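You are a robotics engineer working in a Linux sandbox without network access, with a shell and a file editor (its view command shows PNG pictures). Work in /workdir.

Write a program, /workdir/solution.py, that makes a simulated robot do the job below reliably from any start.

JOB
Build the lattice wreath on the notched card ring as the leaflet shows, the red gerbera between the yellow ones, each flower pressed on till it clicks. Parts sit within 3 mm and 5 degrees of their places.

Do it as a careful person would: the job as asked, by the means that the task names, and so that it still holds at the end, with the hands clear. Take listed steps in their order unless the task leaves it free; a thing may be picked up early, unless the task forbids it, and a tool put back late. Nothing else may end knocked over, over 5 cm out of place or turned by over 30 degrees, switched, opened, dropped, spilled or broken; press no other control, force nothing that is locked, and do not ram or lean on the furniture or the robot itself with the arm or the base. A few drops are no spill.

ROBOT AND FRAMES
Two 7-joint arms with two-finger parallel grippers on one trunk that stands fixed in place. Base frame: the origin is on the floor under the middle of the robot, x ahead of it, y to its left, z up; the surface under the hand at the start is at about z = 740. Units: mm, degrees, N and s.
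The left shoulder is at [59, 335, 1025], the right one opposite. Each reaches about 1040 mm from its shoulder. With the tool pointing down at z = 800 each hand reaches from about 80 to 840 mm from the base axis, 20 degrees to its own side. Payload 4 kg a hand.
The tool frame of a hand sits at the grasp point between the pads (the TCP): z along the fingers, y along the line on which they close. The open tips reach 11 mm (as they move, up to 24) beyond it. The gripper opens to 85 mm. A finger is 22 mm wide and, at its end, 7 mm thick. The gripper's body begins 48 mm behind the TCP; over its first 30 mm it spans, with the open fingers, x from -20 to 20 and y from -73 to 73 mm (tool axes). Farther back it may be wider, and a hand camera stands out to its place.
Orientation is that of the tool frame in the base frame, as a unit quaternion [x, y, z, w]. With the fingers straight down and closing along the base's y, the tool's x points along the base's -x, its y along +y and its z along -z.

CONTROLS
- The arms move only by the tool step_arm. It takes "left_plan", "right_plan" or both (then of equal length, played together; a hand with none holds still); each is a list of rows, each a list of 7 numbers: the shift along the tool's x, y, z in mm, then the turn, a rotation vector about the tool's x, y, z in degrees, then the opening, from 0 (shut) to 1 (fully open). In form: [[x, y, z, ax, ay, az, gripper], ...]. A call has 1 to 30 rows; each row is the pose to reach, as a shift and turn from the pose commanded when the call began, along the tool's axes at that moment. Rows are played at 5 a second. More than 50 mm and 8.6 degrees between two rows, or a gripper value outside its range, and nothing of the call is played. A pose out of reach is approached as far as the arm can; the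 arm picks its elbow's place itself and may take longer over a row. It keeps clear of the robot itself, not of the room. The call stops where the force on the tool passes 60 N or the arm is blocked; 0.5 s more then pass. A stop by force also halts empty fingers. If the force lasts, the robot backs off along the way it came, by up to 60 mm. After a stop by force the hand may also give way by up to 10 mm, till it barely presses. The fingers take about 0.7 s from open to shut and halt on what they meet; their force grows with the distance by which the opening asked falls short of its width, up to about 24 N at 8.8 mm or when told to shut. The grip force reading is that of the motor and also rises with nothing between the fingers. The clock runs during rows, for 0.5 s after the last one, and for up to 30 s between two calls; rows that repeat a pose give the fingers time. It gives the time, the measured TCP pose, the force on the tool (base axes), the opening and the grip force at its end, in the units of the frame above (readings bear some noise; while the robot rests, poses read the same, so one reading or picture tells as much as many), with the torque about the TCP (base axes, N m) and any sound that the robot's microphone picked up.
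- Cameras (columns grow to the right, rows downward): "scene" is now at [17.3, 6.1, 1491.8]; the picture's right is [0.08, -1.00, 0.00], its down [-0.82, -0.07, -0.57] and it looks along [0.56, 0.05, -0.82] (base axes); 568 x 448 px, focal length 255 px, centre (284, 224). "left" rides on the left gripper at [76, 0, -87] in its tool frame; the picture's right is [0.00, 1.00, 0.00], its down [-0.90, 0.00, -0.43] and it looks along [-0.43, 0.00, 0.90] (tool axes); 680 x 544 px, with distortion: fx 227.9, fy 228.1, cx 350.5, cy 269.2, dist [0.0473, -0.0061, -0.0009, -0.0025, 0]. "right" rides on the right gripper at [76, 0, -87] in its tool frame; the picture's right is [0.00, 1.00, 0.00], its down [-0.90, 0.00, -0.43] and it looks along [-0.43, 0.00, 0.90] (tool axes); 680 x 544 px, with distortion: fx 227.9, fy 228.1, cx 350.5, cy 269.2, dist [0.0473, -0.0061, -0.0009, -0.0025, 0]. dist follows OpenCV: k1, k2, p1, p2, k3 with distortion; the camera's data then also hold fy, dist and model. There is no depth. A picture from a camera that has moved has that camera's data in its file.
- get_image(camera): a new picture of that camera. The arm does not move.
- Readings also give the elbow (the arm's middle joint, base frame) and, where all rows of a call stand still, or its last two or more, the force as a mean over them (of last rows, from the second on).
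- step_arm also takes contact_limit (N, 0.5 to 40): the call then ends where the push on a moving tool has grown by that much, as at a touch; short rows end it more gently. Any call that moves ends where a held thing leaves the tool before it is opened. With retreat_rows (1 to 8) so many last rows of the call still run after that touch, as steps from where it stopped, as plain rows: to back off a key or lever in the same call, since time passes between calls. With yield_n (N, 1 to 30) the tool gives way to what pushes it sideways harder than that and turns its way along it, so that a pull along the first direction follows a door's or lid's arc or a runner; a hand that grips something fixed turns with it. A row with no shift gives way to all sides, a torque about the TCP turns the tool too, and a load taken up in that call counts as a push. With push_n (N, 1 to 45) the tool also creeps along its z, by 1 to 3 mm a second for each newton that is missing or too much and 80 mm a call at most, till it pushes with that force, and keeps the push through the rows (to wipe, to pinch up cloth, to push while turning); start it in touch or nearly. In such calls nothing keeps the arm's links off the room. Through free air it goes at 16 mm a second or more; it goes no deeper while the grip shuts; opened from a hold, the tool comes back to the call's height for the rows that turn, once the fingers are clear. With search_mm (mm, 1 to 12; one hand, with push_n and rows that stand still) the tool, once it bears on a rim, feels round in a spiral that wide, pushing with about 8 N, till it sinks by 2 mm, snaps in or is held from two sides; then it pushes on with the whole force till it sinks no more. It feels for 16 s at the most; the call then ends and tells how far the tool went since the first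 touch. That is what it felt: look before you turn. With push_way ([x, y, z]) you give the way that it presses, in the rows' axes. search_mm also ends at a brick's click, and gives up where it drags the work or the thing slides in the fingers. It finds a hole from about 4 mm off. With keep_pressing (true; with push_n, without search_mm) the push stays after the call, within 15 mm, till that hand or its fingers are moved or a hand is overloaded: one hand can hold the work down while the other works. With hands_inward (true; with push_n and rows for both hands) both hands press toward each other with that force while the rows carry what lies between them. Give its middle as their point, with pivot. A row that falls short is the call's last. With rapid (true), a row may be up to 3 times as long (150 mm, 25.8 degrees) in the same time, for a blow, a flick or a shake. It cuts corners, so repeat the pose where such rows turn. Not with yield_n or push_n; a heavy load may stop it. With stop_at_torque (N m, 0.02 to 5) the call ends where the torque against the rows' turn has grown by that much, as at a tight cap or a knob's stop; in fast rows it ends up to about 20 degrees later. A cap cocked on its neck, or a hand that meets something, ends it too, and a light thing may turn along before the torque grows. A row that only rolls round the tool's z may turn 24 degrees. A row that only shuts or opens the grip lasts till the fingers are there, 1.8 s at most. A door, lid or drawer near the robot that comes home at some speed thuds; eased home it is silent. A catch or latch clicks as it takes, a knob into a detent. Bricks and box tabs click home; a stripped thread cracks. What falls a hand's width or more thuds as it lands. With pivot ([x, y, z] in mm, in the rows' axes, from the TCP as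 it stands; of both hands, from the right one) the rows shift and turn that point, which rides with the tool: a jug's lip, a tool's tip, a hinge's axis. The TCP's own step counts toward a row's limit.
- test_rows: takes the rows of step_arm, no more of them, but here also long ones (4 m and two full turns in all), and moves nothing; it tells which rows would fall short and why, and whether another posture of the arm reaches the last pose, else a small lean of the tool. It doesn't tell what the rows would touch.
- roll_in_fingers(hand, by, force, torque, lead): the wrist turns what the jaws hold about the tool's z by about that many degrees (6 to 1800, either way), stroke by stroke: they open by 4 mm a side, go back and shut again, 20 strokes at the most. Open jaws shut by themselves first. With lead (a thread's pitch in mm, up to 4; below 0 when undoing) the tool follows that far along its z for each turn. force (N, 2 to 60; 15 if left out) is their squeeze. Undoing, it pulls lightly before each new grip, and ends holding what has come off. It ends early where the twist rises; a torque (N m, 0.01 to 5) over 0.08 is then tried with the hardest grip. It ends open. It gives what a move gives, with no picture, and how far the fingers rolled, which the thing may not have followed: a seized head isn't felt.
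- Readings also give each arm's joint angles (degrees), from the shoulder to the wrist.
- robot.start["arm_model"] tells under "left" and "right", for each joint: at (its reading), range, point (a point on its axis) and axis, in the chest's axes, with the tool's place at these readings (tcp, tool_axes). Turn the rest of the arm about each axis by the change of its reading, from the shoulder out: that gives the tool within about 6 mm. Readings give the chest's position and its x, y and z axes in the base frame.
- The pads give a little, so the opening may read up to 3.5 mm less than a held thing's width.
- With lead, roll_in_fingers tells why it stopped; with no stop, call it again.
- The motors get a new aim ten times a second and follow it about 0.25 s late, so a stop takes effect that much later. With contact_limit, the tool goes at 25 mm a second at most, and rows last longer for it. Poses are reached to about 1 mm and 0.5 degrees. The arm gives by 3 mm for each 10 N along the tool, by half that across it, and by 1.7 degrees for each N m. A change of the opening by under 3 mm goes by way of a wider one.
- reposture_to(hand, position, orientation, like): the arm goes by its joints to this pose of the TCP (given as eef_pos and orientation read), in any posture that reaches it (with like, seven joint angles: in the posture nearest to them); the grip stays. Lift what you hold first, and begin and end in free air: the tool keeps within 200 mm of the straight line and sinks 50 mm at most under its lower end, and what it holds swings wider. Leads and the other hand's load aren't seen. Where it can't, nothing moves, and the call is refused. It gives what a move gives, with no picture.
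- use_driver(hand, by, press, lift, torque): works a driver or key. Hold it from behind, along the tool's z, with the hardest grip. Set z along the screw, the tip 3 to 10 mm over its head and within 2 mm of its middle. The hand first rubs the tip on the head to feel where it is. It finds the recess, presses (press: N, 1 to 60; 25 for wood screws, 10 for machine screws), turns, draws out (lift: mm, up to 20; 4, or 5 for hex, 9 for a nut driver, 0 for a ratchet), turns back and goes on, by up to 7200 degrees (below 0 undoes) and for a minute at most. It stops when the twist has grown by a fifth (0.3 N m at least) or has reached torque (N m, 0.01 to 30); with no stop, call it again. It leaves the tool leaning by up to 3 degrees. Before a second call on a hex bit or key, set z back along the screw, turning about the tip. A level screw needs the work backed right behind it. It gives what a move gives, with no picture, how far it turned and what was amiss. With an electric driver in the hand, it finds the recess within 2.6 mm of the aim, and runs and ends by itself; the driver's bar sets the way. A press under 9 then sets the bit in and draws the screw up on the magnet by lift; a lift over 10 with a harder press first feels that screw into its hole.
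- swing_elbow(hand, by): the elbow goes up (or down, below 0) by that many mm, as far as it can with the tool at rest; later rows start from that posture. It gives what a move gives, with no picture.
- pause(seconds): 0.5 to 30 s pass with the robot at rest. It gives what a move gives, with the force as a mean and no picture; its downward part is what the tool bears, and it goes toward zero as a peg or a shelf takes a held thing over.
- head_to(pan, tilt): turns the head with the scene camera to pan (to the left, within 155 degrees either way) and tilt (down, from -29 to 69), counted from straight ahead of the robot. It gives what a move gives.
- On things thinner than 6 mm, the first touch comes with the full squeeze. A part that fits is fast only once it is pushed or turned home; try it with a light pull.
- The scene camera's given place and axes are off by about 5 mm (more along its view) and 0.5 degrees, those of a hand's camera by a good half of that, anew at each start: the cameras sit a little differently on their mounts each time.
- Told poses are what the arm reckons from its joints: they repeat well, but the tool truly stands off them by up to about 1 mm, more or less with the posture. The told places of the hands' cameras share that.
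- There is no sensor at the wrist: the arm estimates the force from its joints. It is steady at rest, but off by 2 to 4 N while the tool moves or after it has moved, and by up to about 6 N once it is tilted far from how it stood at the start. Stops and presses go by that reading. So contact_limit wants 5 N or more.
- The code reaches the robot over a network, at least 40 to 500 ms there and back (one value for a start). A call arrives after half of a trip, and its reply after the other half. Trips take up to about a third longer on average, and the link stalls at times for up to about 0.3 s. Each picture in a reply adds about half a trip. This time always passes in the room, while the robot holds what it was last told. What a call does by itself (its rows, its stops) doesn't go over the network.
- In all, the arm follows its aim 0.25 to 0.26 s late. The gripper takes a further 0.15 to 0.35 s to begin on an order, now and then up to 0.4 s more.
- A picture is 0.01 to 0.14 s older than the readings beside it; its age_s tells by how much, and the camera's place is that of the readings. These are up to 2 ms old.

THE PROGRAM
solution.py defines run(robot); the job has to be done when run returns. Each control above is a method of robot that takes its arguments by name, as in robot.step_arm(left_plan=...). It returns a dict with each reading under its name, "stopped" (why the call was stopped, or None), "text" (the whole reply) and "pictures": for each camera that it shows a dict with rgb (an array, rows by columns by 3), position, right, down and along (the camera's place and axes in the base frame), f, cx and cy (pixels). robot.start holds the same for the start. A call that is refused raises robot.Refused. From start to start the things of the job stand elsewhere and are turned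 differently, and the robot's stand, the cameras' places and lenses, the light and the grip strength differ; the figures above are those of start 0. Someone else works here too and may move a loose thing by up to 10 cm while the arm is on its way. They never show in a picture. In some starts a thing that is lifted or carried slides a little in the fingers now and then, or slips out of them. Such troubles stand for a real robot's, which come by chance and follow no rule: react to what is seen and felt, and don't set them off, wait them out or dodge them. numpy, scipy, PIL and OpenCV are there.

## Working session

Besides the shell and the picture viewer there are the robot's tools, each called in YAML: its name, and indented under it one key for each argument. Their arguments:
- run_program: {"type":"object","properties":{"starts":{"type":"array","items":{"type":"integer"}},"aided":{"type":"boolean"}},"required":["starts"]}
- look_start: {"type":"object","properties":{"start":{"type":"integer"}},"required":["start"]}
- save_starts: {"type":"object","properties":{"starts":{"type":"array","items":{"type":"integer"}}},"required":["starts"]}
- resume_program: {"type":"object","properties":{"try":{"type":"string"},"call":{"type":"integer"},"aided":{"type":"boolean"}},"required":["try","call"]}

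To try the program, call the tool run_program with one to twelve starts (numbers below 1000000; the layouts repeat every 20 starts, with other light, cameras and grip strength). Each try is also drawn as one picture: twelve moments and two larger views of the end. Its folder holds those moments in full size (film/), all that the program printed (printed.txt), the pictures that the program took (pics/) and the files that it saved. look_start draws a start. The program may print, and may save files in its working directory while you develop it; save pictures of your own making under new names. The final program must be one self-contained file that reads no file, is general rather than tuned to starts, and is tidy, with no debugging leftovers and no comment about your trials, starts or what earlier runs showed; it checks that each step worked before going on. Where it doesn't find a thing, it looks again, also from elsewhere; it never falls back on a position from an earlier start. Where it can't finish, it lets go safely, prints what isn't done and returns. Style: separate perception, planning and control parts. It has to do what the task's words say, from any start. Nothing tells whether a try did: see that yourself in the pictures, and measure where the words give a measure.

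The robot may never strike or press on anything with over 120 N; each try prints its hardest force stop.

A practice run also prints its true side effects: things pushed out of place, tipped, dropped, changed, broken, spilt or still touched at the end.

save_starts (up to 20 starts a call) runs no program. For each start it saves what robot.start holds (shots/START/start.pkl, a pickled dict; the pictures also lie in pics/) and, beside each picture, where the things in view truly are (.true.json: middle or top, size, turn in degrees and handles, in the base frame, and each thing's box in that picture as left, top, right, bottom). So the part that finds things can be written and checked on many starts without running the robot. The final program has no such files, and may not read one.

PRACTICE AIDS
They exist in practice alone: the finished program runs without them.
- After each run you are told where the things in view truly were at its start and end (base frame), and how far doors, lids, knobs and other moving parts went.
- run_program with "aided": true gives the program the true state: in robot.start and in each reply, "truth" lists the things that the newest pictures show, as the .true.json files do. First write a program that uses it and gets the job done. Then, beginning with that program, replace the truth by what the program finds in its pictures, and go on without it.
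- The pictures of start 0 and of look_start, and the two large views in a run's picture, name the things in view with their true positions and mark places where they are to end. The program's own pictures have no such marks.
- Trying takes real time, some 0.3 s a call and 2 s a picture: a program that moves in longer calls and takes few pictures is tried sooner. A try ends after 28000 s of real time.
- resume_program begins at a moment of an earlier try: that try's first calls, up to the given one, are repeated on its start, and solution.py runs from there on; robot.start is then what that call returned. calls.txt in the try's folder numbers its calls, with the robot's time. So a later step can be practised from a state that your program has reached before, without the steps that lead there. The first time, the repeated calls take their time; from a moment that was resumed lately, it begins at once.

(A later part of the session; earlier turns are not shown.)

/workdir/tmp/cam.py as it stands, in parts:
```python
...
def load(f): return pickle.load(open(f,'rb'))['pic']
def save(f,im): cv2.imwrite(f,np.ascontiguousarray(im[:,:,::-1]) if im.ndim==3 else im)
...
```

```bash
cd /workdir
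cat > src/explib.py <<'EOF'
import numpy as np, cv2, pickle, time
from scipy.spatial.transform import Rotation as Rot
np.set_printoptions(suppress=True,precision=2,linewidth=200)
DOWN=np.array([[-1.,0,0],[0,1,0],[0,0,-1]])
MOUNT=np.array([76.2,0,-86.8]);MAX=np.array([[0,1,0],[-.9028,0,-.4301],[-.4301,0,.9028]]).T
def Rz(a): return Rot.from_euler('z',a,degrees=True).as_matrix()
def u(a): return np.array([np.cos(np.radians(a)),np.sin(np.radians(a)),0])
def ori(yaw,lean): return Rot.from_rotvec([lean[0],lean[1],0],degrees=True).as_matrix()@Rz(yaw)@DOWN
class Arm:
    def __init__(s,robot,h):
        s.r=robot;s.h=h;s.last=robot.start;s.g=1;s.yaw=0;s.lean=np.zeros(2);s.sync()
    def sync(s):
        s.p=np.array(s.last[s.h+'_eef_pos']);s.R=Rot.from_quat(s.last[s.h+'_orientation']).as_matrix()
    def move(s,p=None,yaw=None,lean=None,w=None,step=45,hold=1,tag=None,**kw):
        p=s.p if p is None else np.array(p,float);yaw=s.yaw if yaw is None else yaw;lean=s.lean if lean is None else np.array(lean,float)
        if w is not None:s.g=w/85
        n=int(max(1,np.ceil(np.linalg.norm(p-s.p)/step),np.ceil(np.hypot(yaw-s.yaw,np.linalg.norm(lean-s.lean))/7.9)))
        rows=[[*map(float,s.R.T@(p-s.p)*k/n),*map(float,Rot.from_matrix(s.R.T@ori(s.yaw+(yaw-s.yaw)*k/n,s.lean+(lean-s.lean)*k/n)).as_rotvec(degrees=True)),s.g] for k in range(1,n+1)]
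        rows+=[rows[-1]]*hold
        L=s.last=s.r.step_arm(**{s.h+'_plan':rows},**kw);h=s.h
        s.p=p;s.yaw=yaw;s.lean=lean;s.R=ori(yaw,lean)
        if L['stopped'] or 'push_n' in kw: s.sync()
        extra={k:v for k,v in L.items() if k not in s.r.start and 'allow' not in k}
        if tag or L['stopped']: print(tag,h,p,'at',L[h+'_eef_pos'],'F',L[h+'_wrist_force'],'T',L[h+'_torque'],'w',L[h+'_gripper_width'],L['stopped'],L['clock'],extra)
        return L
    def snap(s,name,what=None):
        r=s.r.get_image(camera=s.h);p=r['pictures'][s.h]
        pickle.dump(dict(pic=p,truth=r.get('truth')),open(name+'.pkl','wb'))
        R=Rot.from_matrix(np.array([p['right'],p['down'],p['along']]).T@MAX.T).as_matrix();q=p['position']-R@MOUNT
        T=[(t['name'][:5],t['centre'],t['yaw'],t['tilt']) for t in r.get('truth',[]) if what and what in t['name']]
        T.sort(key=lambda t:np.linalg.norm(np.array(t[1])-q))
        print(' ',name,'resid',q-s.p,Rot.from_matrix(R@s.R.T).as_rotvec(degrees=True),T[:1])
        s.p=q;s.R=R
        return r
EOF
cat src/explib.py > solution.py; cat >> solution.py <<'EOF'
Z=np.array([0,0,1.])
def run(robot):
    L=Arm(robot,'left');R=Arm(robot,'right');C=np.array([397.2,50,0])
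    L.move([397,290,880],-90+180,lean=(0,0))
    # fern off the stick
    c=np.array([642.6,-133,0])
    R.move(c+840*Z,11,w=34);R.snap('fx0','fern');R.move(c+776*Z,step=20);R.move(w=0,hold=0,tag='grip');R.move(c+810*Z);R.snap('fx1','fern')
    c=np.array([720,-400,0]);R.move(c+810*Z,0);R.move(c+766*Z,step=15);R.move(w=34,hold=0);R.move(c+830*Z);R.snap('fx2','fern')
    S=[(370,-343,1,756.5),(365,-127,1,756.5),(366,-154,1,756.5),(366.5,-181,1,756.5),(369,-289,1,756.5),(441,-473,-14,743.5),(367,-208,1,756.5),(367.6,-235,1,756.5),(368.2,-262,1,756.5),(635,-183,-69,743.5)]
    for i,(x,y,a,z) in enumerate(S):
        g=np.array([x,y,0])-19*u(a)
        R.move(g+835*Z,a,w=20);R.snap(f'st{i}_a','stick');R.move(g+(z+21.5)*Z,step=20);R.move(w=0,hold=0,tag='grip');R.move(g+835*Z)
        k=i%5-2
        a=-90 if i<5 else 0
        t=C+38*k*u(a+90)-19*u(a)
        R.move(t+835*Z,a);R.snap(f'st{i}_b','stick');R.move(t+790*Z,step=15);R.snap(f'st{i}_c','stick')
        if i in(1,7): L.snap(f'st{i}_obs')
        R.move(t+((749.5 if i<5 else 756.5)+22)*Z,step=6,contact_limit=6,tag='place');R.move(w=20,hold=0);R.move(t+835*Z);R.snap(f'st{i}_d','stick')
    R.move(C+[40,-70,880],-45,w=85);R.snap('pl_ring')
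    P=np.array([405,377,0]);az=135
    g=P+130*u(az+1)
    L.move(g+840*Z,az+1-90,w=60);L.snap('pl_a','plait');L.move(g+766*Z,step=20);L.move(w=0,hold=0,tag='grip');L.snap('pl_b','plait');L.move(g+835*Z,step=15,hold=3,tag='lift');L.snap('pl_c','plait')
    t=C+130*u(az);L.move(t+835*Z,az-90,step=25);L.snap('pl_d','plait');R.snap('pl_d_obs');L.move(t+824*Z,step=5);L.snap('pl_e','plait');R.snap('pl_e_obs')
    L.move(t+786.5*Z,step=5,contact_limit=6,tag='place');L.snap('pl_f','plait');R.snap('pl_f_obs');L.move(w=55,hold=0);L.move(t+850*Z);L.snap('pl_g','plait');R.snap('pl_g_obs')
    print('.'*1500)
EOF
```

```text
(no output)
```

run_program:
  starts: [0]
  aided: true

```text
start 0: the program ran to its end; ended at 200 s after 166 calls; force stops 0; side effects: none; picture: runs/006_start0/film.png
truly, at the start (base frame, mm): notched card ring middle [397.0, 50.0, 766.0], turned -90.0 degrees; long lattice stick middle [365.0, -127.0, 757.0], turned 1.0 degrees; long lattice stick middle [366.0, -154.0, 757.0], turned 1.0 degrees; long lattice stick middle [367.0, -181.0, 757.0], turned 1.0 degrees; short lattice stick middle [369.0, -289.0, 757.0], turned 1.0 degrees; short lattice stick middle [635.0, -183.0, 743.0], turned 111.0 degrees; long lattice stick middle [367.0, -208.0, 757.0], turned 1.0 degrees; long lattice stick middle [368.0, -235.0, 757.0], turned 1.0 degrees; long lattice stick middle [368.0, -262.0, 757.0], turned 1.0 degrees; short lattice stick middle [370.0, -343.0, 757.0], turned 1.0 degrees; short lattice stick middle [441.0, -473.0, 743.0], turned 166.0 degrees; bronze plait middle [405.0, 377.0, 747.0], turned -89.0 degrees; fern sprig middle [601.0, 145.0, 744.0], turned 90.0 degrees; fern sprig middle [669.0, -1.0,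 744.0], turned -87.0 degrees; fern sprig middle [597.0, -142.0, 749.0], turned -169.0 degrees; fern sprig middle [637.0, -280.0, 744.0], turned 153.0 degrees
truly, at the end (base frame, mm): notched card ring middle [398.0, 50.0, 766.0], turned -90.0 degrees; long lattice stick middle [360.0, 49.0, 748.0], turned -90.0 degrees; long lattice stick middle [398.0, 50.0, 748.0], turned -90.0 degrees; long lattice stick middle [436.0, 50.0, 748.0], turned -90.0 degrees; short lattice stick middle [474.0, 50.0, 748.0], turned -90.0 degrees; short lattice stick middle [398.0, 126.0, 755.0], turned -180.0 degrees; long lattice stick middle [397.0, 12.0, 755.0], turned 0.0 degrees; long lattice stick middle [398.0, 50.0, 755.0], turned 0.0 degrees; long lattice stick middle [397.0, 89.0, 755.0], turned 0.0 degrees; short lattice stick middle [321.0, 50.0, 748.0], turned -90.0 degrees; short lattice stick middle [399.0, -25.0, 755.0], turned -180.0 degrees; bronze plait middle [397.0, 51.0, 767.0], turned -90.0 degrees; fern sprig middle [601.0, 145.0, 744.0], turned 90.0 degrees; fern sprig middle [669.0, -1.0, 744.0], turned -87.0 degrees; fern sprig middle [672.0, -401.0, 744.0], turned -179.0 degrees; fern sprig middle [637.0, -280.0, 744.0], turned 153.0 degrees
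 467.31 835.  ] at [311.0, 467.8, 835.7] F [0.3, 0.0, -1.7] T [0.17, -0.03, -0.06] w 33.2 None 188.3 {'left_mean force': [0.06, 0.14, -1.54], 'right_mean force': [1.09, -1.66, -1.0]}
  pl_c resid [0.13 0.28 0.51] [-0.08  0.01 -0.01] [('bronz', [405.0, 378.0, 818.0], -89.0, 1)]
  pl_d resid [-0.61 -0.43 -0.31] [-0.22 -0.41 -0.17] [('bronz', [396.0, 50.0, 818.0], -90.0, 1)]
  pl_d_obs resid [ 0.05  0.34 -0.19] [-0.   -0.    0.05] []
  pl_e resid [ 0.06  0.7  -0.48] [ 0.34  0.21 -0.18] [('bronz', [397.0, 51.0, 805.0], -90.0, 0)]
  pl_e_obs resid [-0.   0.1 -0. ] [-0.  0.  0.] []
place left [305.28 141.92 786.5 ] at [303.7, 142.2, 787.1] F [0.4, 1.2, -1.1] T [-0.07, -0.03, -0.01] w 33.2 None 196.9 {}
  pl_f resid [-0.57  0.16  0.62] [-0.06 -0.08  0.31] [('bronz', [397.0, 51.0, 769.0], -90.0, 1)]
  pl_f_obs resid [ 0.  0. -0.] [ 0. -0.  0.] []
  pl_g resid [ 0.14 -0.53 -0.05] [ 0.05 -0.12 -0.17] [('bronz', [397.0, 51.0, 767.0], -90.0, 0)]
  pl_g_obs resid [0.01 0.   0.1 ] [-0. -0.  0.] []
.........................................................................................................................................................................................................................................................................................................................................................................................................................................................................................................................................................................................................................................................................................................................................................................................................................................................................................................................................................................................................................................................................................................................................................................................................................................................................................................................................................................................................................................................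...................................................................................................
```

```bash
cd /workdir; grep -v -E "st[2346789]_[abc]|^\.\.\." runs/006_start0/printed.txt | sed 's/\.0\b//g' | cut -c1-210; tail -2 runs/006_start0/calls.txt
```

```text
  fx0 resid [-0.44 -1.06 -0.71] [-0.23 -0.03 -0.04] [('fern ', [597, -142, 749], -169, 7)]
grip right [ 642.6 -133.   776. ] at [642.5, -132.7, 776.5] F [2.2, -2.4, -0.2] T [0.18, 0.2, -0.02] w 16 None 8.9 {'left_mean force': [-0.24, 0.91, -2.21], 'right_mean force': [2.23, -2.47, -0.27]}
  fx1 resid [0.19 0.81 0.95] [ 0.33 -0.13 -0.02] [('fern ', [597, -142, 784], -168, 7)]
  fx2 resid [ 0.36 -0.16  0.17] [-0.22  0.03  0.21] [('fern ', [672, -401, 744], -179, 0)]
  st0_a resid [-0.84  1.29  1.01] [-0.16  0.22 -0.32] [('short', [370, -343, 757], 1, 0)]
grip right [ 351.   -343.33  778.  ] at [351.6, -342.5, 778.4] F [-0.3, -0.3, -2.1] T [0.1, -0.03, -0.14] w 6.8 None 24 {'left_mean force': [-0.83, 0.6, -0.78], 'right_mean force': [-0.18, -0.2, -1.34]}
  st0_b resid [-0.22 -0.49  1.78] [ 0.4  -0.26  0.29] [('short', [321, 49, 815], -90, 1)]
  st0_c resid [ 0.2   0.68 -0.41] [-0.14  0.23 -0.2 ] [('short', [321, 50, 768], -90, 1)]
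place right [321.2  69.  771.5] at [320.8, 69.1, 771.7] F [1.7, -1.5, 1.5] T [0.21, 0.26, -0.05] w 6.8 None 32.2 {}
  st0_d resid [-0.23 -0.72  1.01] [-0.08  0.16 -0.14] [('short', [321, 50, 748], -90, 0)]
  st1_a resid [ 0.25  0.6  -0.38] [ 0.09 -0.31  0.07] [('long ', [366, -126, 757], 1, 0)]
grip right [ 346.   -127.33  778.  ] at [346.1, -127.7, 777.7] F [0.3, 1.4, 0] T [-0.17, 0.08, 0.12] w 6.8 None 41 {'left_mean force': [-0.27, 0.91, -1.24], 'right_mean force': [0.43, 1.22, -0.11]}
  st1_b resid [ 0.07  0.36 -0.97] [-0.1   0.07  0.28] [('long ', [359, 49, 813], -90, 0)]
  st1_c resid [-0.18 -0.5   0.29] [-0.06  0.08 -0.19] [('long ', [359, 48, 770], -90, 0)]
  st1_obs resid [ 0.64 -0.74  0.37] [-0.02  0.14  0.03] []
place right [359.2  69.  771.5] at [358.9, 69.2, 771.4] F [2.5, -0.2, -0.5] T [0.04, 0.31, 0.11] w 6.8 None 49.2 {}
  st1_d resid [ 0.63 -0.28  0.27] [-0.05  0.07 -0.2 ] [('long ', [359, 48, 748], -90, 0)]
grip right [ 347.   -154.33  778.  ] at [346.9, -153.8, 777.7] F [2.2, 0.8, -0.7] T [0.01, 0.15, -0.05] w 6.8 None 58 {'left_mean force': [0.16, 0.85, 0.12], 'right_mean force': [2.25, 0.47, -0.82]}
place right [397.2  69.  771.5] at [397, 69.3, 771] F [2.1, 0.3, -0.3] T [-0.04, 0.19, 0.2] w 6.8 None 66 {}
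  st2_d resid [-0.48 -0.5   0.29] [-0.06  0.1  -0.25] [('long ', [397, 49, 748], -90, 0)]
grip right [ 347.5  -181.33  778.  ] at [346.7, -181.4, 778] F [1, -0.3, -0.3] T [0.02, 0.16, 0.03] w 6.8 None 74.8 {'left_mean force': [0.99, 1.3, -0.87], 'right_mean force': [1.05, -0.4, 0.03]}
place right [435.2  69.  771.5] at [434.5, 69.2, 771.1] F [1.8, 0.1, 0.9] T [-0.21, 0.42, -0.02] w 6.8 None 82.7 {}
  st3_d resid [-0.22 -0.17  0.51] [-0.31  0.03 -0.21] [('long ', [435, 48, 748], -90, 0)]
grip right [ 350.   -289.33  778.  ] at [349.6, -288.4, 778.3] F [1.1, -1.7, 1.5] T [0.25, 0.21, 0.02] w 7.2 None 91.5 {'left_mean force': [0.01, 0.22, -0.29], 'right_mean force': [1.15, -1.59, 1.47]}
place right [473.2  69.  771.5] at [473.4, 68.4, 770.4] F [1.7, -1, -1.2] T [0.13, 0.2, -0.05] w 6.8 None 99.6 {}
  st4_d resid [ 0.58 -0.57 -0.49] [ 0.22 -0.04  0.01] [('short', [473, 48, 748], -90, 0)]
  st5_a resid [-2.37  0.    1.45] [-0.07  0.13 -0.12] [('short', [441, -473, 743], 166, 0)]
grip right [ 422.56 -468.4   765.  ] at [422.3, -467.8, 764.9] F [0.5, -0.5, 0.1] T [0.22, 0.06, 0.19] w 7.2 None 108.8 {'left_mean force': [-0.16, 0.31, -1.08], 'right_mean force': [0.71, -0.43, 0.03]}
  st5_b resid [ 0.23  0.28 -0.96] [0.21 0.04 0.12] [('short', [398, -26, 813], 180, 0)]
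  st5_c resid [-0.02 -0.8   0.18] [-0.32  0.01  0.14] [('short', [398, -27, 769], -180, 0)]
place right [378.2 -26.  778.5] at [378.9, -25, 778.3] F [0.6, -0.3, -1.3] T [0.05, 0.14, 0.2] w 6.8 None 116.1 {}
  st5_d resid [0.65 0.7  0.46] [ 0.17  0.03 -0.42] [('short', [398, -25, 755], 179, 0)]
grip right [ 348.   -208.33  778.  ] at [347.6, -207.8, 778.1] F [1.1, -1.6, -0.3] T [0.24, 0.15, -0.01] w 6.8 None 123.5 {'left_mean force': [-0.07, 0.99, -1.12], 'right_mean force': [1.3, -1.58, -0.73]}
place right [378.2  12.  778.5] at [377.6, 12.2, 778.3] F [2.2, 0, -1.4] T [0.02, 0.38, 0.01] w 6.8 None 129.9 {}
  st6_d resid [-0.69  0.33  0.85] [-0.04  0.19 -0.15] [('long ', [398, 12, 755], 0, 0)]
grip right [ 348.6  -235.33  778.  ] at [348.2, -235.1, 778.5] F [0.2, -1.5, -0.2] T [0.2, -0.03, 0.1] w 6.8 None 138 {'left_mean force': [0.31, 0.51, -0.16], 'right_mean force': [0.24, -1.7, -0.18]}
  st7_obs resid [ 0.1  0.5 -0.3] [ 0. -0.  0.] []
place right [378.2  50.  778.5] at [378.7, 49.6, 778.4] F [3.2, -1.4, -0.9] T [0.12, 0.49, 0.11] w 7.2 None 144.9 {}
  st7_d resid [ 0.68 -0.17  0.45] [-0.38 -0.19  0.22] [('long ', [399, 49, 755], 0, 0)]
grip right [ 349.2  -262.33  778.  ] at [348.8, -261.7, 777.9] F [0.6, -0.7, -1] T [0.11, 0.28, -0.08] w 6.8 None 152.9 {'left_mean force': [0.96, 0.3, -1.45], 'right_mean force': [0.35, -0.9, -1.09]}
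place right [378.2  88.  778.5] at [377.8, 88.2, 779.2] F [2.3, 0.4, 1.1] T [-0.2, 0.3, 0.21] w 6.8 None 159.7 {}
  st8_d resid [-0.36  0.21  0.41] [-0.03 -0.16  0.19] [('long ', [398, 88, 755], 0, 0)]
grip right [ 628.19 -165.26  765.  ] at [627.7, -164.3, 765.5] F [-0.4, -0.6, -0.1] T [0.32, -0.06, 0.05] w 7.2 None 168.3 {'left_mean force': [0.19, -0.22, -1.72], 'right_mean force': [0.19, -0.68, 0.13]}
place right [378.2 126.  778.5] at [378.6, 125.8, 777.9] F [1.5, -1.5, 0] T [0.18, 0.11, 0.15] w 7.2 None 175.6 {}
  st9_d resid [ 0.44 -0.43 -0.  ] [ 0.08 -0.22  0.18] [('short', [399, 125, 755], -180, 0)]
  pl_ring resid [ 0.19 -0.31 -0.07] [-0.07  0.25  0.08] []
  pl_a resid [-0.65 -0.44 -0.28] [-0.15 -0.39  0.08] [('bronz', [405, 377, 747], -89, 0)]
grip left [311.49 467.31 766.  ] at [311.3, 467.8, 766.1] F [0.5, 1.1, -0.1] T [-0.15, 0.05, -0.15] w 33.2 None 185.9 {'left_mean force': [0.38, 0.87, -0.23], 'right_mean force': [1.12, -0.98, 0.18]}
  pl_b resid [ 0.26  0.17 -0.19] [0.23 0.45 0.01] [('bronz', [405, 378, 747], -89, 0)]
lift left [311.49 467.31 835.  ] at [311, 467.8, 835.7] F [0.3, 0, -1.7] T [0.17, -0.03, -0.06] w 33.2 None 188.3 {'left_mean force': [0.06, 0.14, -1.54], 'right_mean force': [1.09, -1.66, -1]}
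  pl_c resid [0.13 0.28 0.51] [-0.08  0.01 -0.01] [('bronz', [405, 378, 818], -89, 1)]
  pl_d resid [-0.61 -0.43 -0.31] [-0.22 -0.41 -0.17] [('bronz', [396, 50, 818], -90, 1)]
  pl_d_obs resid [ 0.05  0.34 -0.19] [-0.   -0.    0.05] []
  pl_e resid [ 0.06  0.7  -0.48] [ 0.34  0.21 -0.18] [('bronz', [397, 51, 805], -90, 0)]
  pl_e_obs resid [-0.   0.1 -0. ] [-0.  0.  0.] []
place left [305.28 141.92 786.5 ] at [303.7, 142.2, 787.1] F [0.4, 1.2, -1.1] T [-0.07, -0.03, -0.01] w 33.2 None 196.9 {}
  pl_f resid [-0.57  0.16  0.62] [-0.06 -0.08  0.31] [('bronz', [397, 51, 769], -90, 1)]
  pl_f_obs resid [ 0.  0. -0.] [ 0. -0.  0.] []
  pl_g resid [ 0.14 -0.53 -0.05] [ 0.05 -0.12 -0.17] [('bronz', [397, 51, 767], -90, 0)]
  pl_g_obs resid [0.01 0.   0.1 ] [-0. -0.  0.] []
165 200.0 s get_image
166 200.2 s get_image
```

```bash
cd /workdir
sed -i 's/s.lean=np.zeros(2);s.sync()/s.lean=np.zeros(2);s.sync();s.yaw=np.degrees(np.arctan2(-s.R[1,0],-s.R[0,0]))/' src/explib.py
cat src/explib.py > solution.py; cat >> solution.py <<'EOF'
Z=np.array([0,0,1.])
def run(robot):
    L=Arm(robot,'left');R=Arm(robot,'right');C=np.array([397.6,50.3,0])
    robot.head_to(pan=120,tilt=0); robot.get_image(camera='scene')
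    AZ=dict(A=-8.5,B=-45,C=-81.5,D=116.5,E=153.5)
    L.move([400,380,900],0)
    for i,(A,c,a,n,ta) in enumerate(((R,(601,145),-90,'A',-88.5),(R,(672,-401),1,'C',-1.5),(R,(637,-280),-27,'D',-163.5),(L,(669,-1),93,'E',73.5))):
        if A is L: R.move([400,-350,900],-20)
        g=np.array([*c,0])+46.5*u(a)
        A.move(g+830*Z,a,w=34);A.snap(f'fe{i}_a','fern');A.move(g+766*Z,step=20);A.move(w=0,hold=0);A.move(g+840*Z)
        t=C+130*u(AZ[n]);A.move(t+840*Z,ta);A.snap(f'fe{i}_b','fern');A.move(t+826*Z,step=7);A.snap(f'fe{i}_c','fern')
        A.move(t+801*Z,step=5,contact_limit=6,tag='place');A.move(w=30,hold=0);A.move(t+845*Z);A.snap(f'fe{i}_d','fern')
    A=L
    for i,(c,n,w,a) in enumerate((((389,367),'A',75,80),((609,273),'B',75,45),((468,333),'C',75,10),((272,213),'D',64,30),((505,241),'E',64,60))):
        g=np.array([*c,0])
        A.move(g+860*Z,45,w=w);A.snap(f'fl{i}_a','head');A.move(g+768*Z,step=20);A.move(w=0,hold=0);A.move(g+860*Z)
        t=C+130*u(AZ[n])+[0,(0,0,1.5,0,2.5)[i],0];A.move(t+25*u(a)+860*Z,a);A.snap(f'fl{i}_b','head');A.move(t+25*u(a)+832*Z,step=10);A.snap(f'fl{i}_c','head');A.move(t+826*Z,step=10)
        for z in (818,815,813,811,809,807,805,803,801):
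            r=A.move(t+z*Z,step=2,hold=1);print(z,r['left_eef_pos'],r['left_wrist_force'],{k:v for k,v in r.items() if k not in robot.start and 'allow' not in k and 'mean' not in k})
            if r['left_wrist_force'][2]>16:break
        A.snap(f'fl{i}_e','head');A.move(w=w,hold=0);A.move(t+860*Z);A.snap(f'fl{i}_d','head')
    A.move(C+[30,0,900],0,w=85);A.snap('end')
    print('.'*1500)
EOF
```

```text
(no output)
```

resume_program:
  try: "006_start0"
  call: 164
  aided: true

```text
start 0: the program ran to its end; ended at 411 s after 170 calls; force stops 0; side effects: none; picture: runs/007_start0/film.png
truly, at the start (base frame, mm): notched card ring middle [397.0, 50.0, 766.0], turned -90.0 degrees; long lattice stick middle [365.0, -127.0, 757.0], turned 1.0 degrees; long lattice stick middle [366.0, -154.0, 757.0], turned 1.0 degrees; long lattice stick middle [367.0, -181.0, 757.0], turned 1.0 degrees; short lattice stick middle [369.0, -289.0, 757.0], turned 1.0 degrees; short lattice stick middle [635.0, -183.0, 743.0], turned 111.0 degrees; long lattice stick middle [367.0, -208.0, 757.0], turned 1.0 degrees; long lattice stick middle [368.0, -235.0, 757.0], turned 1.0 degrees; long lattice stick middle [368.0, -262.0, 757.0], turned 1.0 degrees; short lattice stick middle [370.0, -343.0, 757.0], turned 1.0 degrees; short lattice stick middle [441.0, -473.0, 743.0], turned 166.0 degrees; bronze plait middle [405.0, 377.0, 747.0], turned -89.0 degrees; fern sprig middle [601.0, 145.0, 744.0], turned 90.0 degrees; fern sprig middle [669.0, -1.0, 744.0], turned -87.0 degrees; fern sprig middle [597.0, -142.0, 749.0], turned -169.0 degrees; fern sprig middle [637.0, -280.0, 744.0], turned 153.0 degrees
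truly, at the end (base frame, mm): notched card ring middle [397.0, 53.0, 766.0], turned -91.0 degrees; long lattice stick middle [359.0, 52.0, 748.0], turned -91.0 degrees; long lattice stick middle [397.0, 52.0, 748.0], turned -91.0 degrees; long lattice stick middle [435.0, 52.0, 748.0], turned -91.0 degrees; short lattice stick middle [473.0, 51.0, 748.0], turned -91.0 degrees; short lattice stick middle [398.0, 128.0, 755.0], turned 179.0 degrees; long lattice stick middle [396.0, 14.0, 755.0], turned -1.0 degrees; long lattice stick middle [398.0, 53.0, 755.0], turned -1.0 degrees; long lattice stick middle [397.0, 91.0, 755.0], turned -1.0 degrees; short lattice stick middle [321.0, 53.0, 748.0], turned -91.0 degrees; short lattice stick middle [397.0, -23.0, 755.0], turned 179.0 degrees; bronze plait middle [397.0, 53.0, 767.0], turned -91.0 degrees; fern sprig middle [525.0, 78.0, 778.0], turned 90.0 degrees; fern sprig middle [269.0, 68.0, 778.0], turned -106.0 degrees; fern sprig middle [368.0, -76.0, 778.0], turned 179.0 degrees; fern sprig middle [385.0, 182.0, 778.0], turned 16.0 degrees
.1, 1.8, 3.5] {'heard': 'snap'}
807 [339.0, 167.2, 810.8] [-1.4, 3.5, 8.7] {}
805 [339.0, 167.2, 810.8] [-1.3, 2.6, 13.6] {}
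803 [339.1, 167.1, 810.7] [-1.7, 3.0, 18.6] {}
  fl3_e resid [0.06 0.19 7.68] [ 0.28 -0.34 -0.07] []
  fl3_d resid [ 0.28  0.14 -7.42] [-0.22 -0.02 -0.07] []
  fl4_a resid [-0.    1.21 -0.26] [-0.18  0.32  0.32] [('yello', [416.0, -78.0, 794.0], -116.0, 0)]
  fl4_b resid [-0.62 -0.52 -1.45] [ 0.01 -0.06  0.05] []
  fl4_c resid [-0.21 -0.25  0.53] [ 0.01 -0.04  0.01] []
818 [281.4, 111.2, 818.2] [-0.3, 0.0, 0.8] {}
815 [281.4, 111.6, 814.5] [0.1, 1.0, -1.3] {}
813 [281.5, 111.6, 812.9] [0.3, 0.6, -0.9] {}
811 [281.5, 111.5, 811.1] [0.3, 0.8, -0.5] {'heard': 'snap'}
809 [281.5, 111.5, 811.1] [-0.3, 2.9, 4.8] {}
807 [281.5, 111.4, 811.1] [-1.1, 3.8, 10.7] {}
805 [281.5, 111.4, 811.0] [-1.4, 4.7, 16.5] {}
  fl4_e resid [0.84 0.2  5.86] [ 0.21 -0.32 -0.01] []
  fl4_d resid [ 0.29  0.03 -5.73] [0.02 0.09 0.01] []
  end resid [-0.09  0.09 -1.07] [-0.27  0.13 -0.08] []
............................................................................................................................................................................................................................................................................................................................................................................................................................................................................................................................................................................................................................................................................................................................................................................................................................................................................................................................................................................................................................................................................................................................................................................................................................................................................................................................................................................................................................................................................................................................................................
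```

```bash
cd /workdir; ls runs; grep -v -E "_[ab] resid|^\.\.\." runs/007*/printed.txt | sed 's/\.0\b//g; s/resid \[[^]]*\] \[[^]]*\]//' | cut -c1-170
```

```text
002_start1
003_start0
004_start0
005_start0
006_start0
007_start0
  fe0_c  [('fern ', [524, 78, 806], 92, 0)]
place right [526.17  31.08 801.  ] at [526.9, 31.3, 800.5] F [1.6, -0.1, -0.4] T [-0.06, 0.44, 0.16] w 16 None 216.4 {}
  fe0_d  [('fern ', [525, 78, 778], 91, 0)]
  fe1_c  [('fern ', [370, -78, 805], 180, 0)]
place right [416.82 -78.27 801.  ] at [416.6, -78.3, 800.7] F [0.6, 0.1, -1] T [-0.02, 0.13, 0.2] w 16 None 233.2 {}
  fe1_d  [('fern ', [370, -78, 778], -180, 0)]
  fe2_c  [('fern ', [383, 180, 805], 17, 0)]
place right [339.59 166.64 801.  ] at [338.9, 166.1, 801.1] F [0.8, -1.6, 0.3] T [0.15, 0.3, 0] w 16 None 251 {}
  fe2_d  [('fern ', [383, 179, 778], 17, 0)]
  fe3_c  [('fern ', [269, 63, 805], -105, 1)]
place left [281.26 108.31 801.  ] at [280.8, 109, 801.3] F [-0.9, 1.1, -0.7] T [0.05, -0.19, -0.14] w 16 None 272.1 {}
  fe3_d  [('fern ', [269, 65, 778], -105, 0)]
  fl0_c  [('yello', [468, 333, 751], -81, 0)]
818 [525.6, 31.5, 818.3] [1.3, 0.9, -0.9] {}
815 [526, 31, 815.6] [0.2, 0.4, -1.1] {}
813 [525.8, 31.1, 813.4] [-0.2, 0.5, -1.8] {}
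811 [526, 31.2, 812] [-0.7, 0.7, -0.5] {}
809 [525.9, 31.3, 811] [-0.9, 1, 2.8] {'heard': 'snap'}
807 [525.9, 31.3, 811] [-1, 0.6, 5.1] {}
805 [525.9, 31.3, 811] [-0.9, 2, 8.7] {}
803 [526.1, 31.2, 810.9] [-3.8, 3.8, 12.8] {}
801 [526, 31.2, 810.9] [-2.5, 4, 15.4] {}
  fl0_e  [('yello', [468, 333, 751], -81, 0)]
  fl0_d  []
  fl1_c  [('yello', [468, 333, 751], -81, 0)]
818 [489.5, -42.2, 817.9] [-0.5, 0.5, -0.2] {}
815 [489.3, -42.2, 814.5] [-0.6, 0.5, -1.3] {}
813 [489.4, -41.9, 812.9] [-1, 0.5, -0.7] {}
811 [489.6, -42.1, 811.7] [-0.7, 0.5, 1.7] {}
809 [489.1, -42.1, 811.4] [-1.1, -0.8, 2.9] {'heard': 'snap'}
807 [489.3, -42.2, 811.4] [-2.7, 1.6, 6.7] {}
805 [489.2, -42.2, 811.4] [-1.3, 1.6, 9.3] {}
803 [489.2, -42.2, 811.3] [-1.8, 2.3, 12.8] {}
801 [489.3, -42.2, 811.3] [-2.7, 3.1, 16.1] {}
  fl1_e  [('yello', [468, 333, 751], -81, 0)]
  fl1_d  [('yello', [468, 333, 751], -81, 0)]
  fl2_c  [('yello', [441, -71, 815], -116, 1)]
818 [416.3, -77.2, 818.7] [0.8, -0.2, 0.7] {}
815 [416, -77.3, 814.8] [0.4, 2, -0.9] {}
813 [416, -77.2, 813.3] [0.5, 1.4, -0.3] {}
811 [416.1, -77.3, 811.8] [0.1, 1, 1] {'heard': 'snap'}
809 [416.1, -77.3, 811.8] [0.4, 0.7, 5.1] {}
807 [416.1, -77.3, 811.8] [-0.3, 1.7, 8.9] {}
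805 [416.1, -77.3, 811.8] [-1, 2.6, 12.4] {}
803 [416.1, -77.4, 811.8] [-1.5, 3.6, 15.9] {}
801 [416.1, -77.3, 811.4] [-2.3, 5.3, 19.1] {}
  fl2_e  [('yello', [416, -77, 794], -117, 0)]
  fl2_d  []
  fl3_c  []
818 [339, 166.7, 818.5] [0.9, 1.8, 0.4] {}
815 [339.4, 167.4, 815.1] [-0.4, 1.7, 0] {}
813 [338.7, 167.1, 813.6] [-0.2, 1.2, -0.2] {}
811 [339, 167.1, 811.9] [-0.9, 0.9, 1.1] {}
809 [339, 167.2, 810.9] [-0.1, 1.8, 3.5] {'heard': 'snap'}
807 [339, 167.2, 810.8] [-1.4, 3.5, 8.7] {}
805 [339, 167.2, 810.8] [-1.3, 2.6, 13.6] {}
803 [339.1, 167.1, 810.7] [-1.7, 3, 18.6] {}
  fl3_e  []
  fl3_d  []
  fl4_c  []
818 [281.4, 111.2, 818.2] [-0.3, 0, 0.8] {}
815 [281.4, 111.6, 814.5] [0.1, 1, -1.3] {}
813 [281.5, 111.6, 812.9] [0.3, 0.6, -0.9] {}
811 [281.5, 111.5, 811.1] [0.3, 0.8, -0.5] {'heard': 'snap'}
809 [281.5, 111.5, 811.1] [-0.3, 2.9, 4.8] {}
807 [281.5, 111.4, 811.1] [-1.1, 3.8, 10.7] {}
805 [281.5, 111.4, 811] [-1.4, 4.7, 16.5] {}
  fl4_e  []
  fl4_d  []
  end  []
```

```bash
cd /workdir
cd tmp; python3 -c "
from cam import *
a='../runs/006_start0/';b='../runs/007_start0/'
n=[a+'st1_c',a+'st7_c',a+'pl_e',a+'pl_e_obs',b+'fe0_b',b+'fl0_c',b+'end',a+'st7_obs']
I=[load(f+'.pkl')['rgb'][:350] for f in n]
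save('a.png',np.vstack([np.hstack(I[i:i+2]) for i in range(0,8,2)]))
"
```

```text
(no output)
```

View /workdir/tmp/a.png

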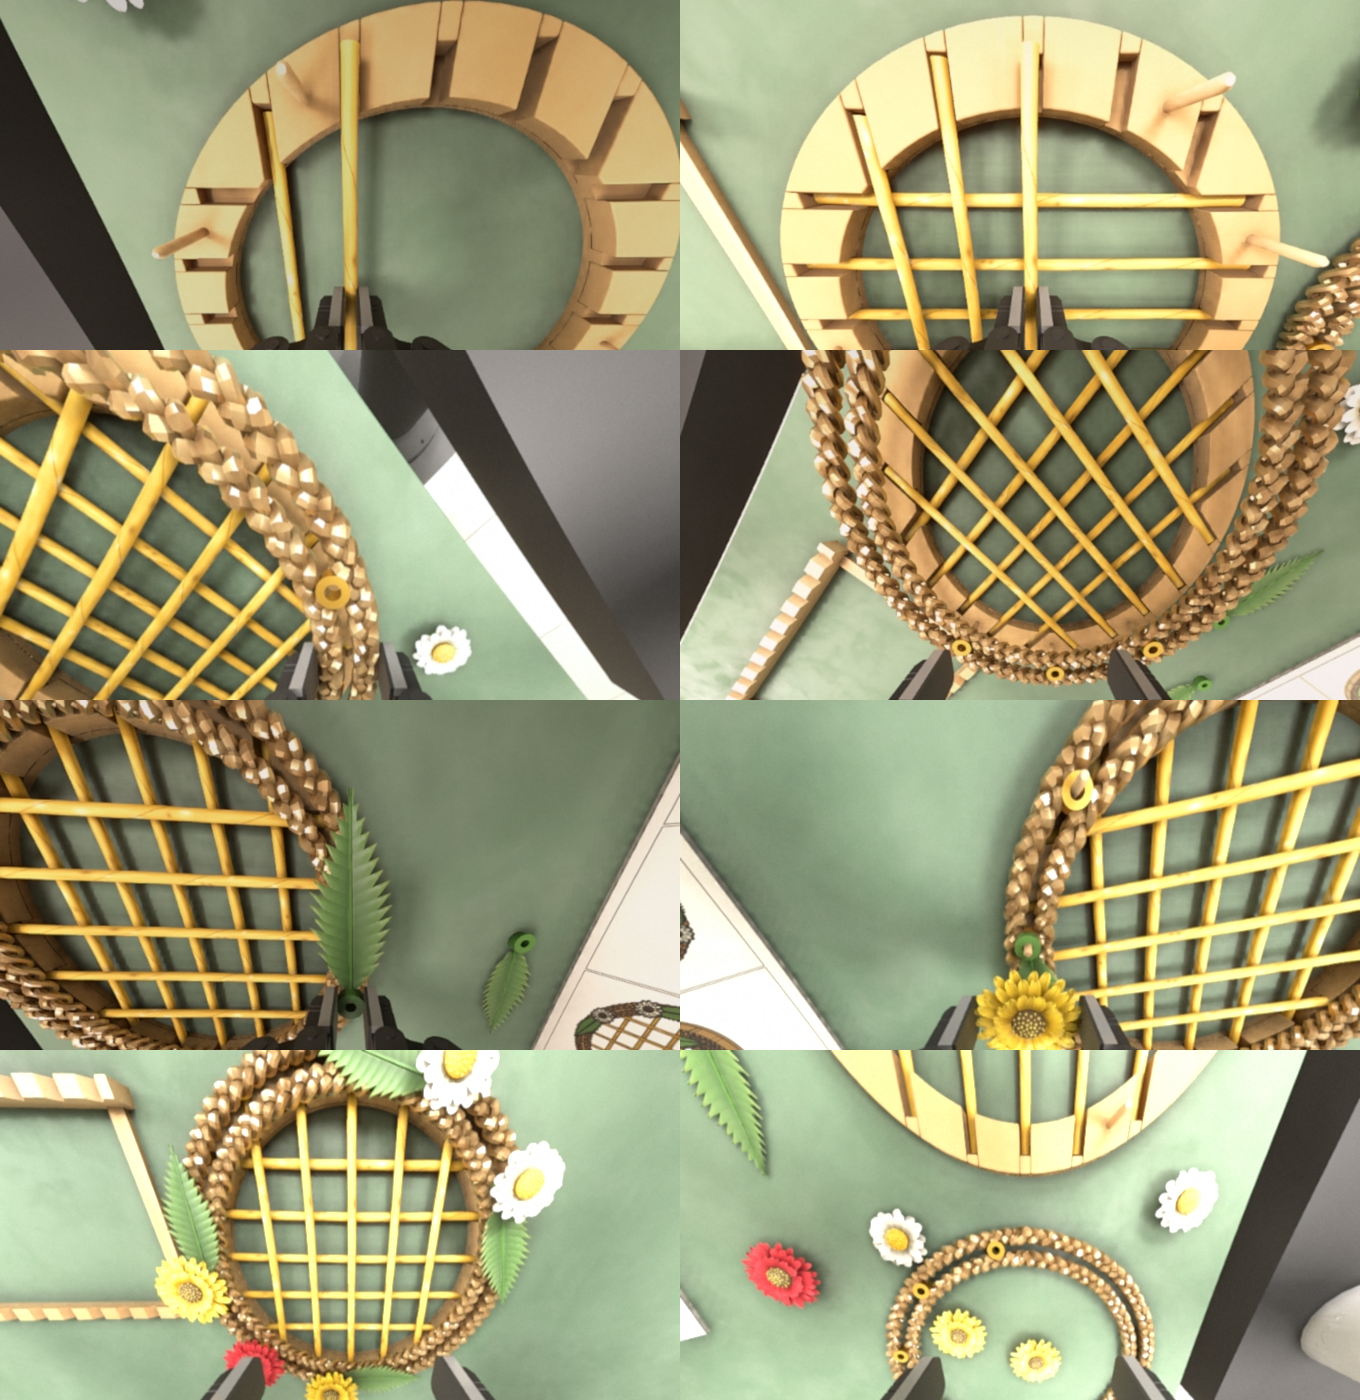

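```bash
cd /workdir/tmp; python3 -c "
from cam import *
R=[]
for s in range(20):
    d=pickle.load(open(f'../shots/{s}/start.pkl','rb'))
    for h in('left','right'):
        p=d['pictures'][h];im=p['rgb'][:290].astype(np.float32);b=cv2.GaussianBlur(im,(0,0),1.5)
        m=(b[...,1]>b[...,0]*1.03)&(b[...,1]>b[...,2]*1.03)
        t=np.median(im[m],0);n=1.48*np.median(abs(im-b)[m]);g=cv2.cvtColor(im,cv2.COLOR_RGB2GRAY)
        sh=np.percentile(abs(cv2.Sobel(g,5,1,0)),99.5)/np.percentile(abs(cv2.Sobel(cv2.GaussianBlur(g,(0,0),2),5,1,0)),99.5)
        R.append((s,h,t,n,sh,(im[...,0]>=254).mean(),p))
A=np.array([[r[2][1],r[2][0]/r[2][1],r[2][2]/r[2][1],r[3],r[4],r[5]] for r in R]);print(A.min(0).round(2),np.median(A,0).round(2),A.max(0).round(2))
idx=[A[:,0].argmin(),A[:,0].argmax(),A[:,1].argmax(),A[:,2].argmax(),A[:,4].argmin(),A[:,3].argmax()];print([R[i][:2] for i in idx])
I=[R[i][-1]['rgb'][:340] for i in idx]
save('a.png',np.vstack([np.hstack(I[i:i+2]) for i in range(0,6,2)]))
"
```

```text
[107.     0.83   0.76   0.72   1.86   0.  ] [1.55e+02 8.90e-01 8.20e-01 1.14e+00 2.60e+00 3.00e-02] [2.31e+02 9.60e-01 8.80e-01 2.64e+00 3.26e+00 2.30e-01]
[(19, 'right'), (3, 'right'), (1, 'left'), (8, 'right'), (14, 'left'), (16, 'right')]
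```

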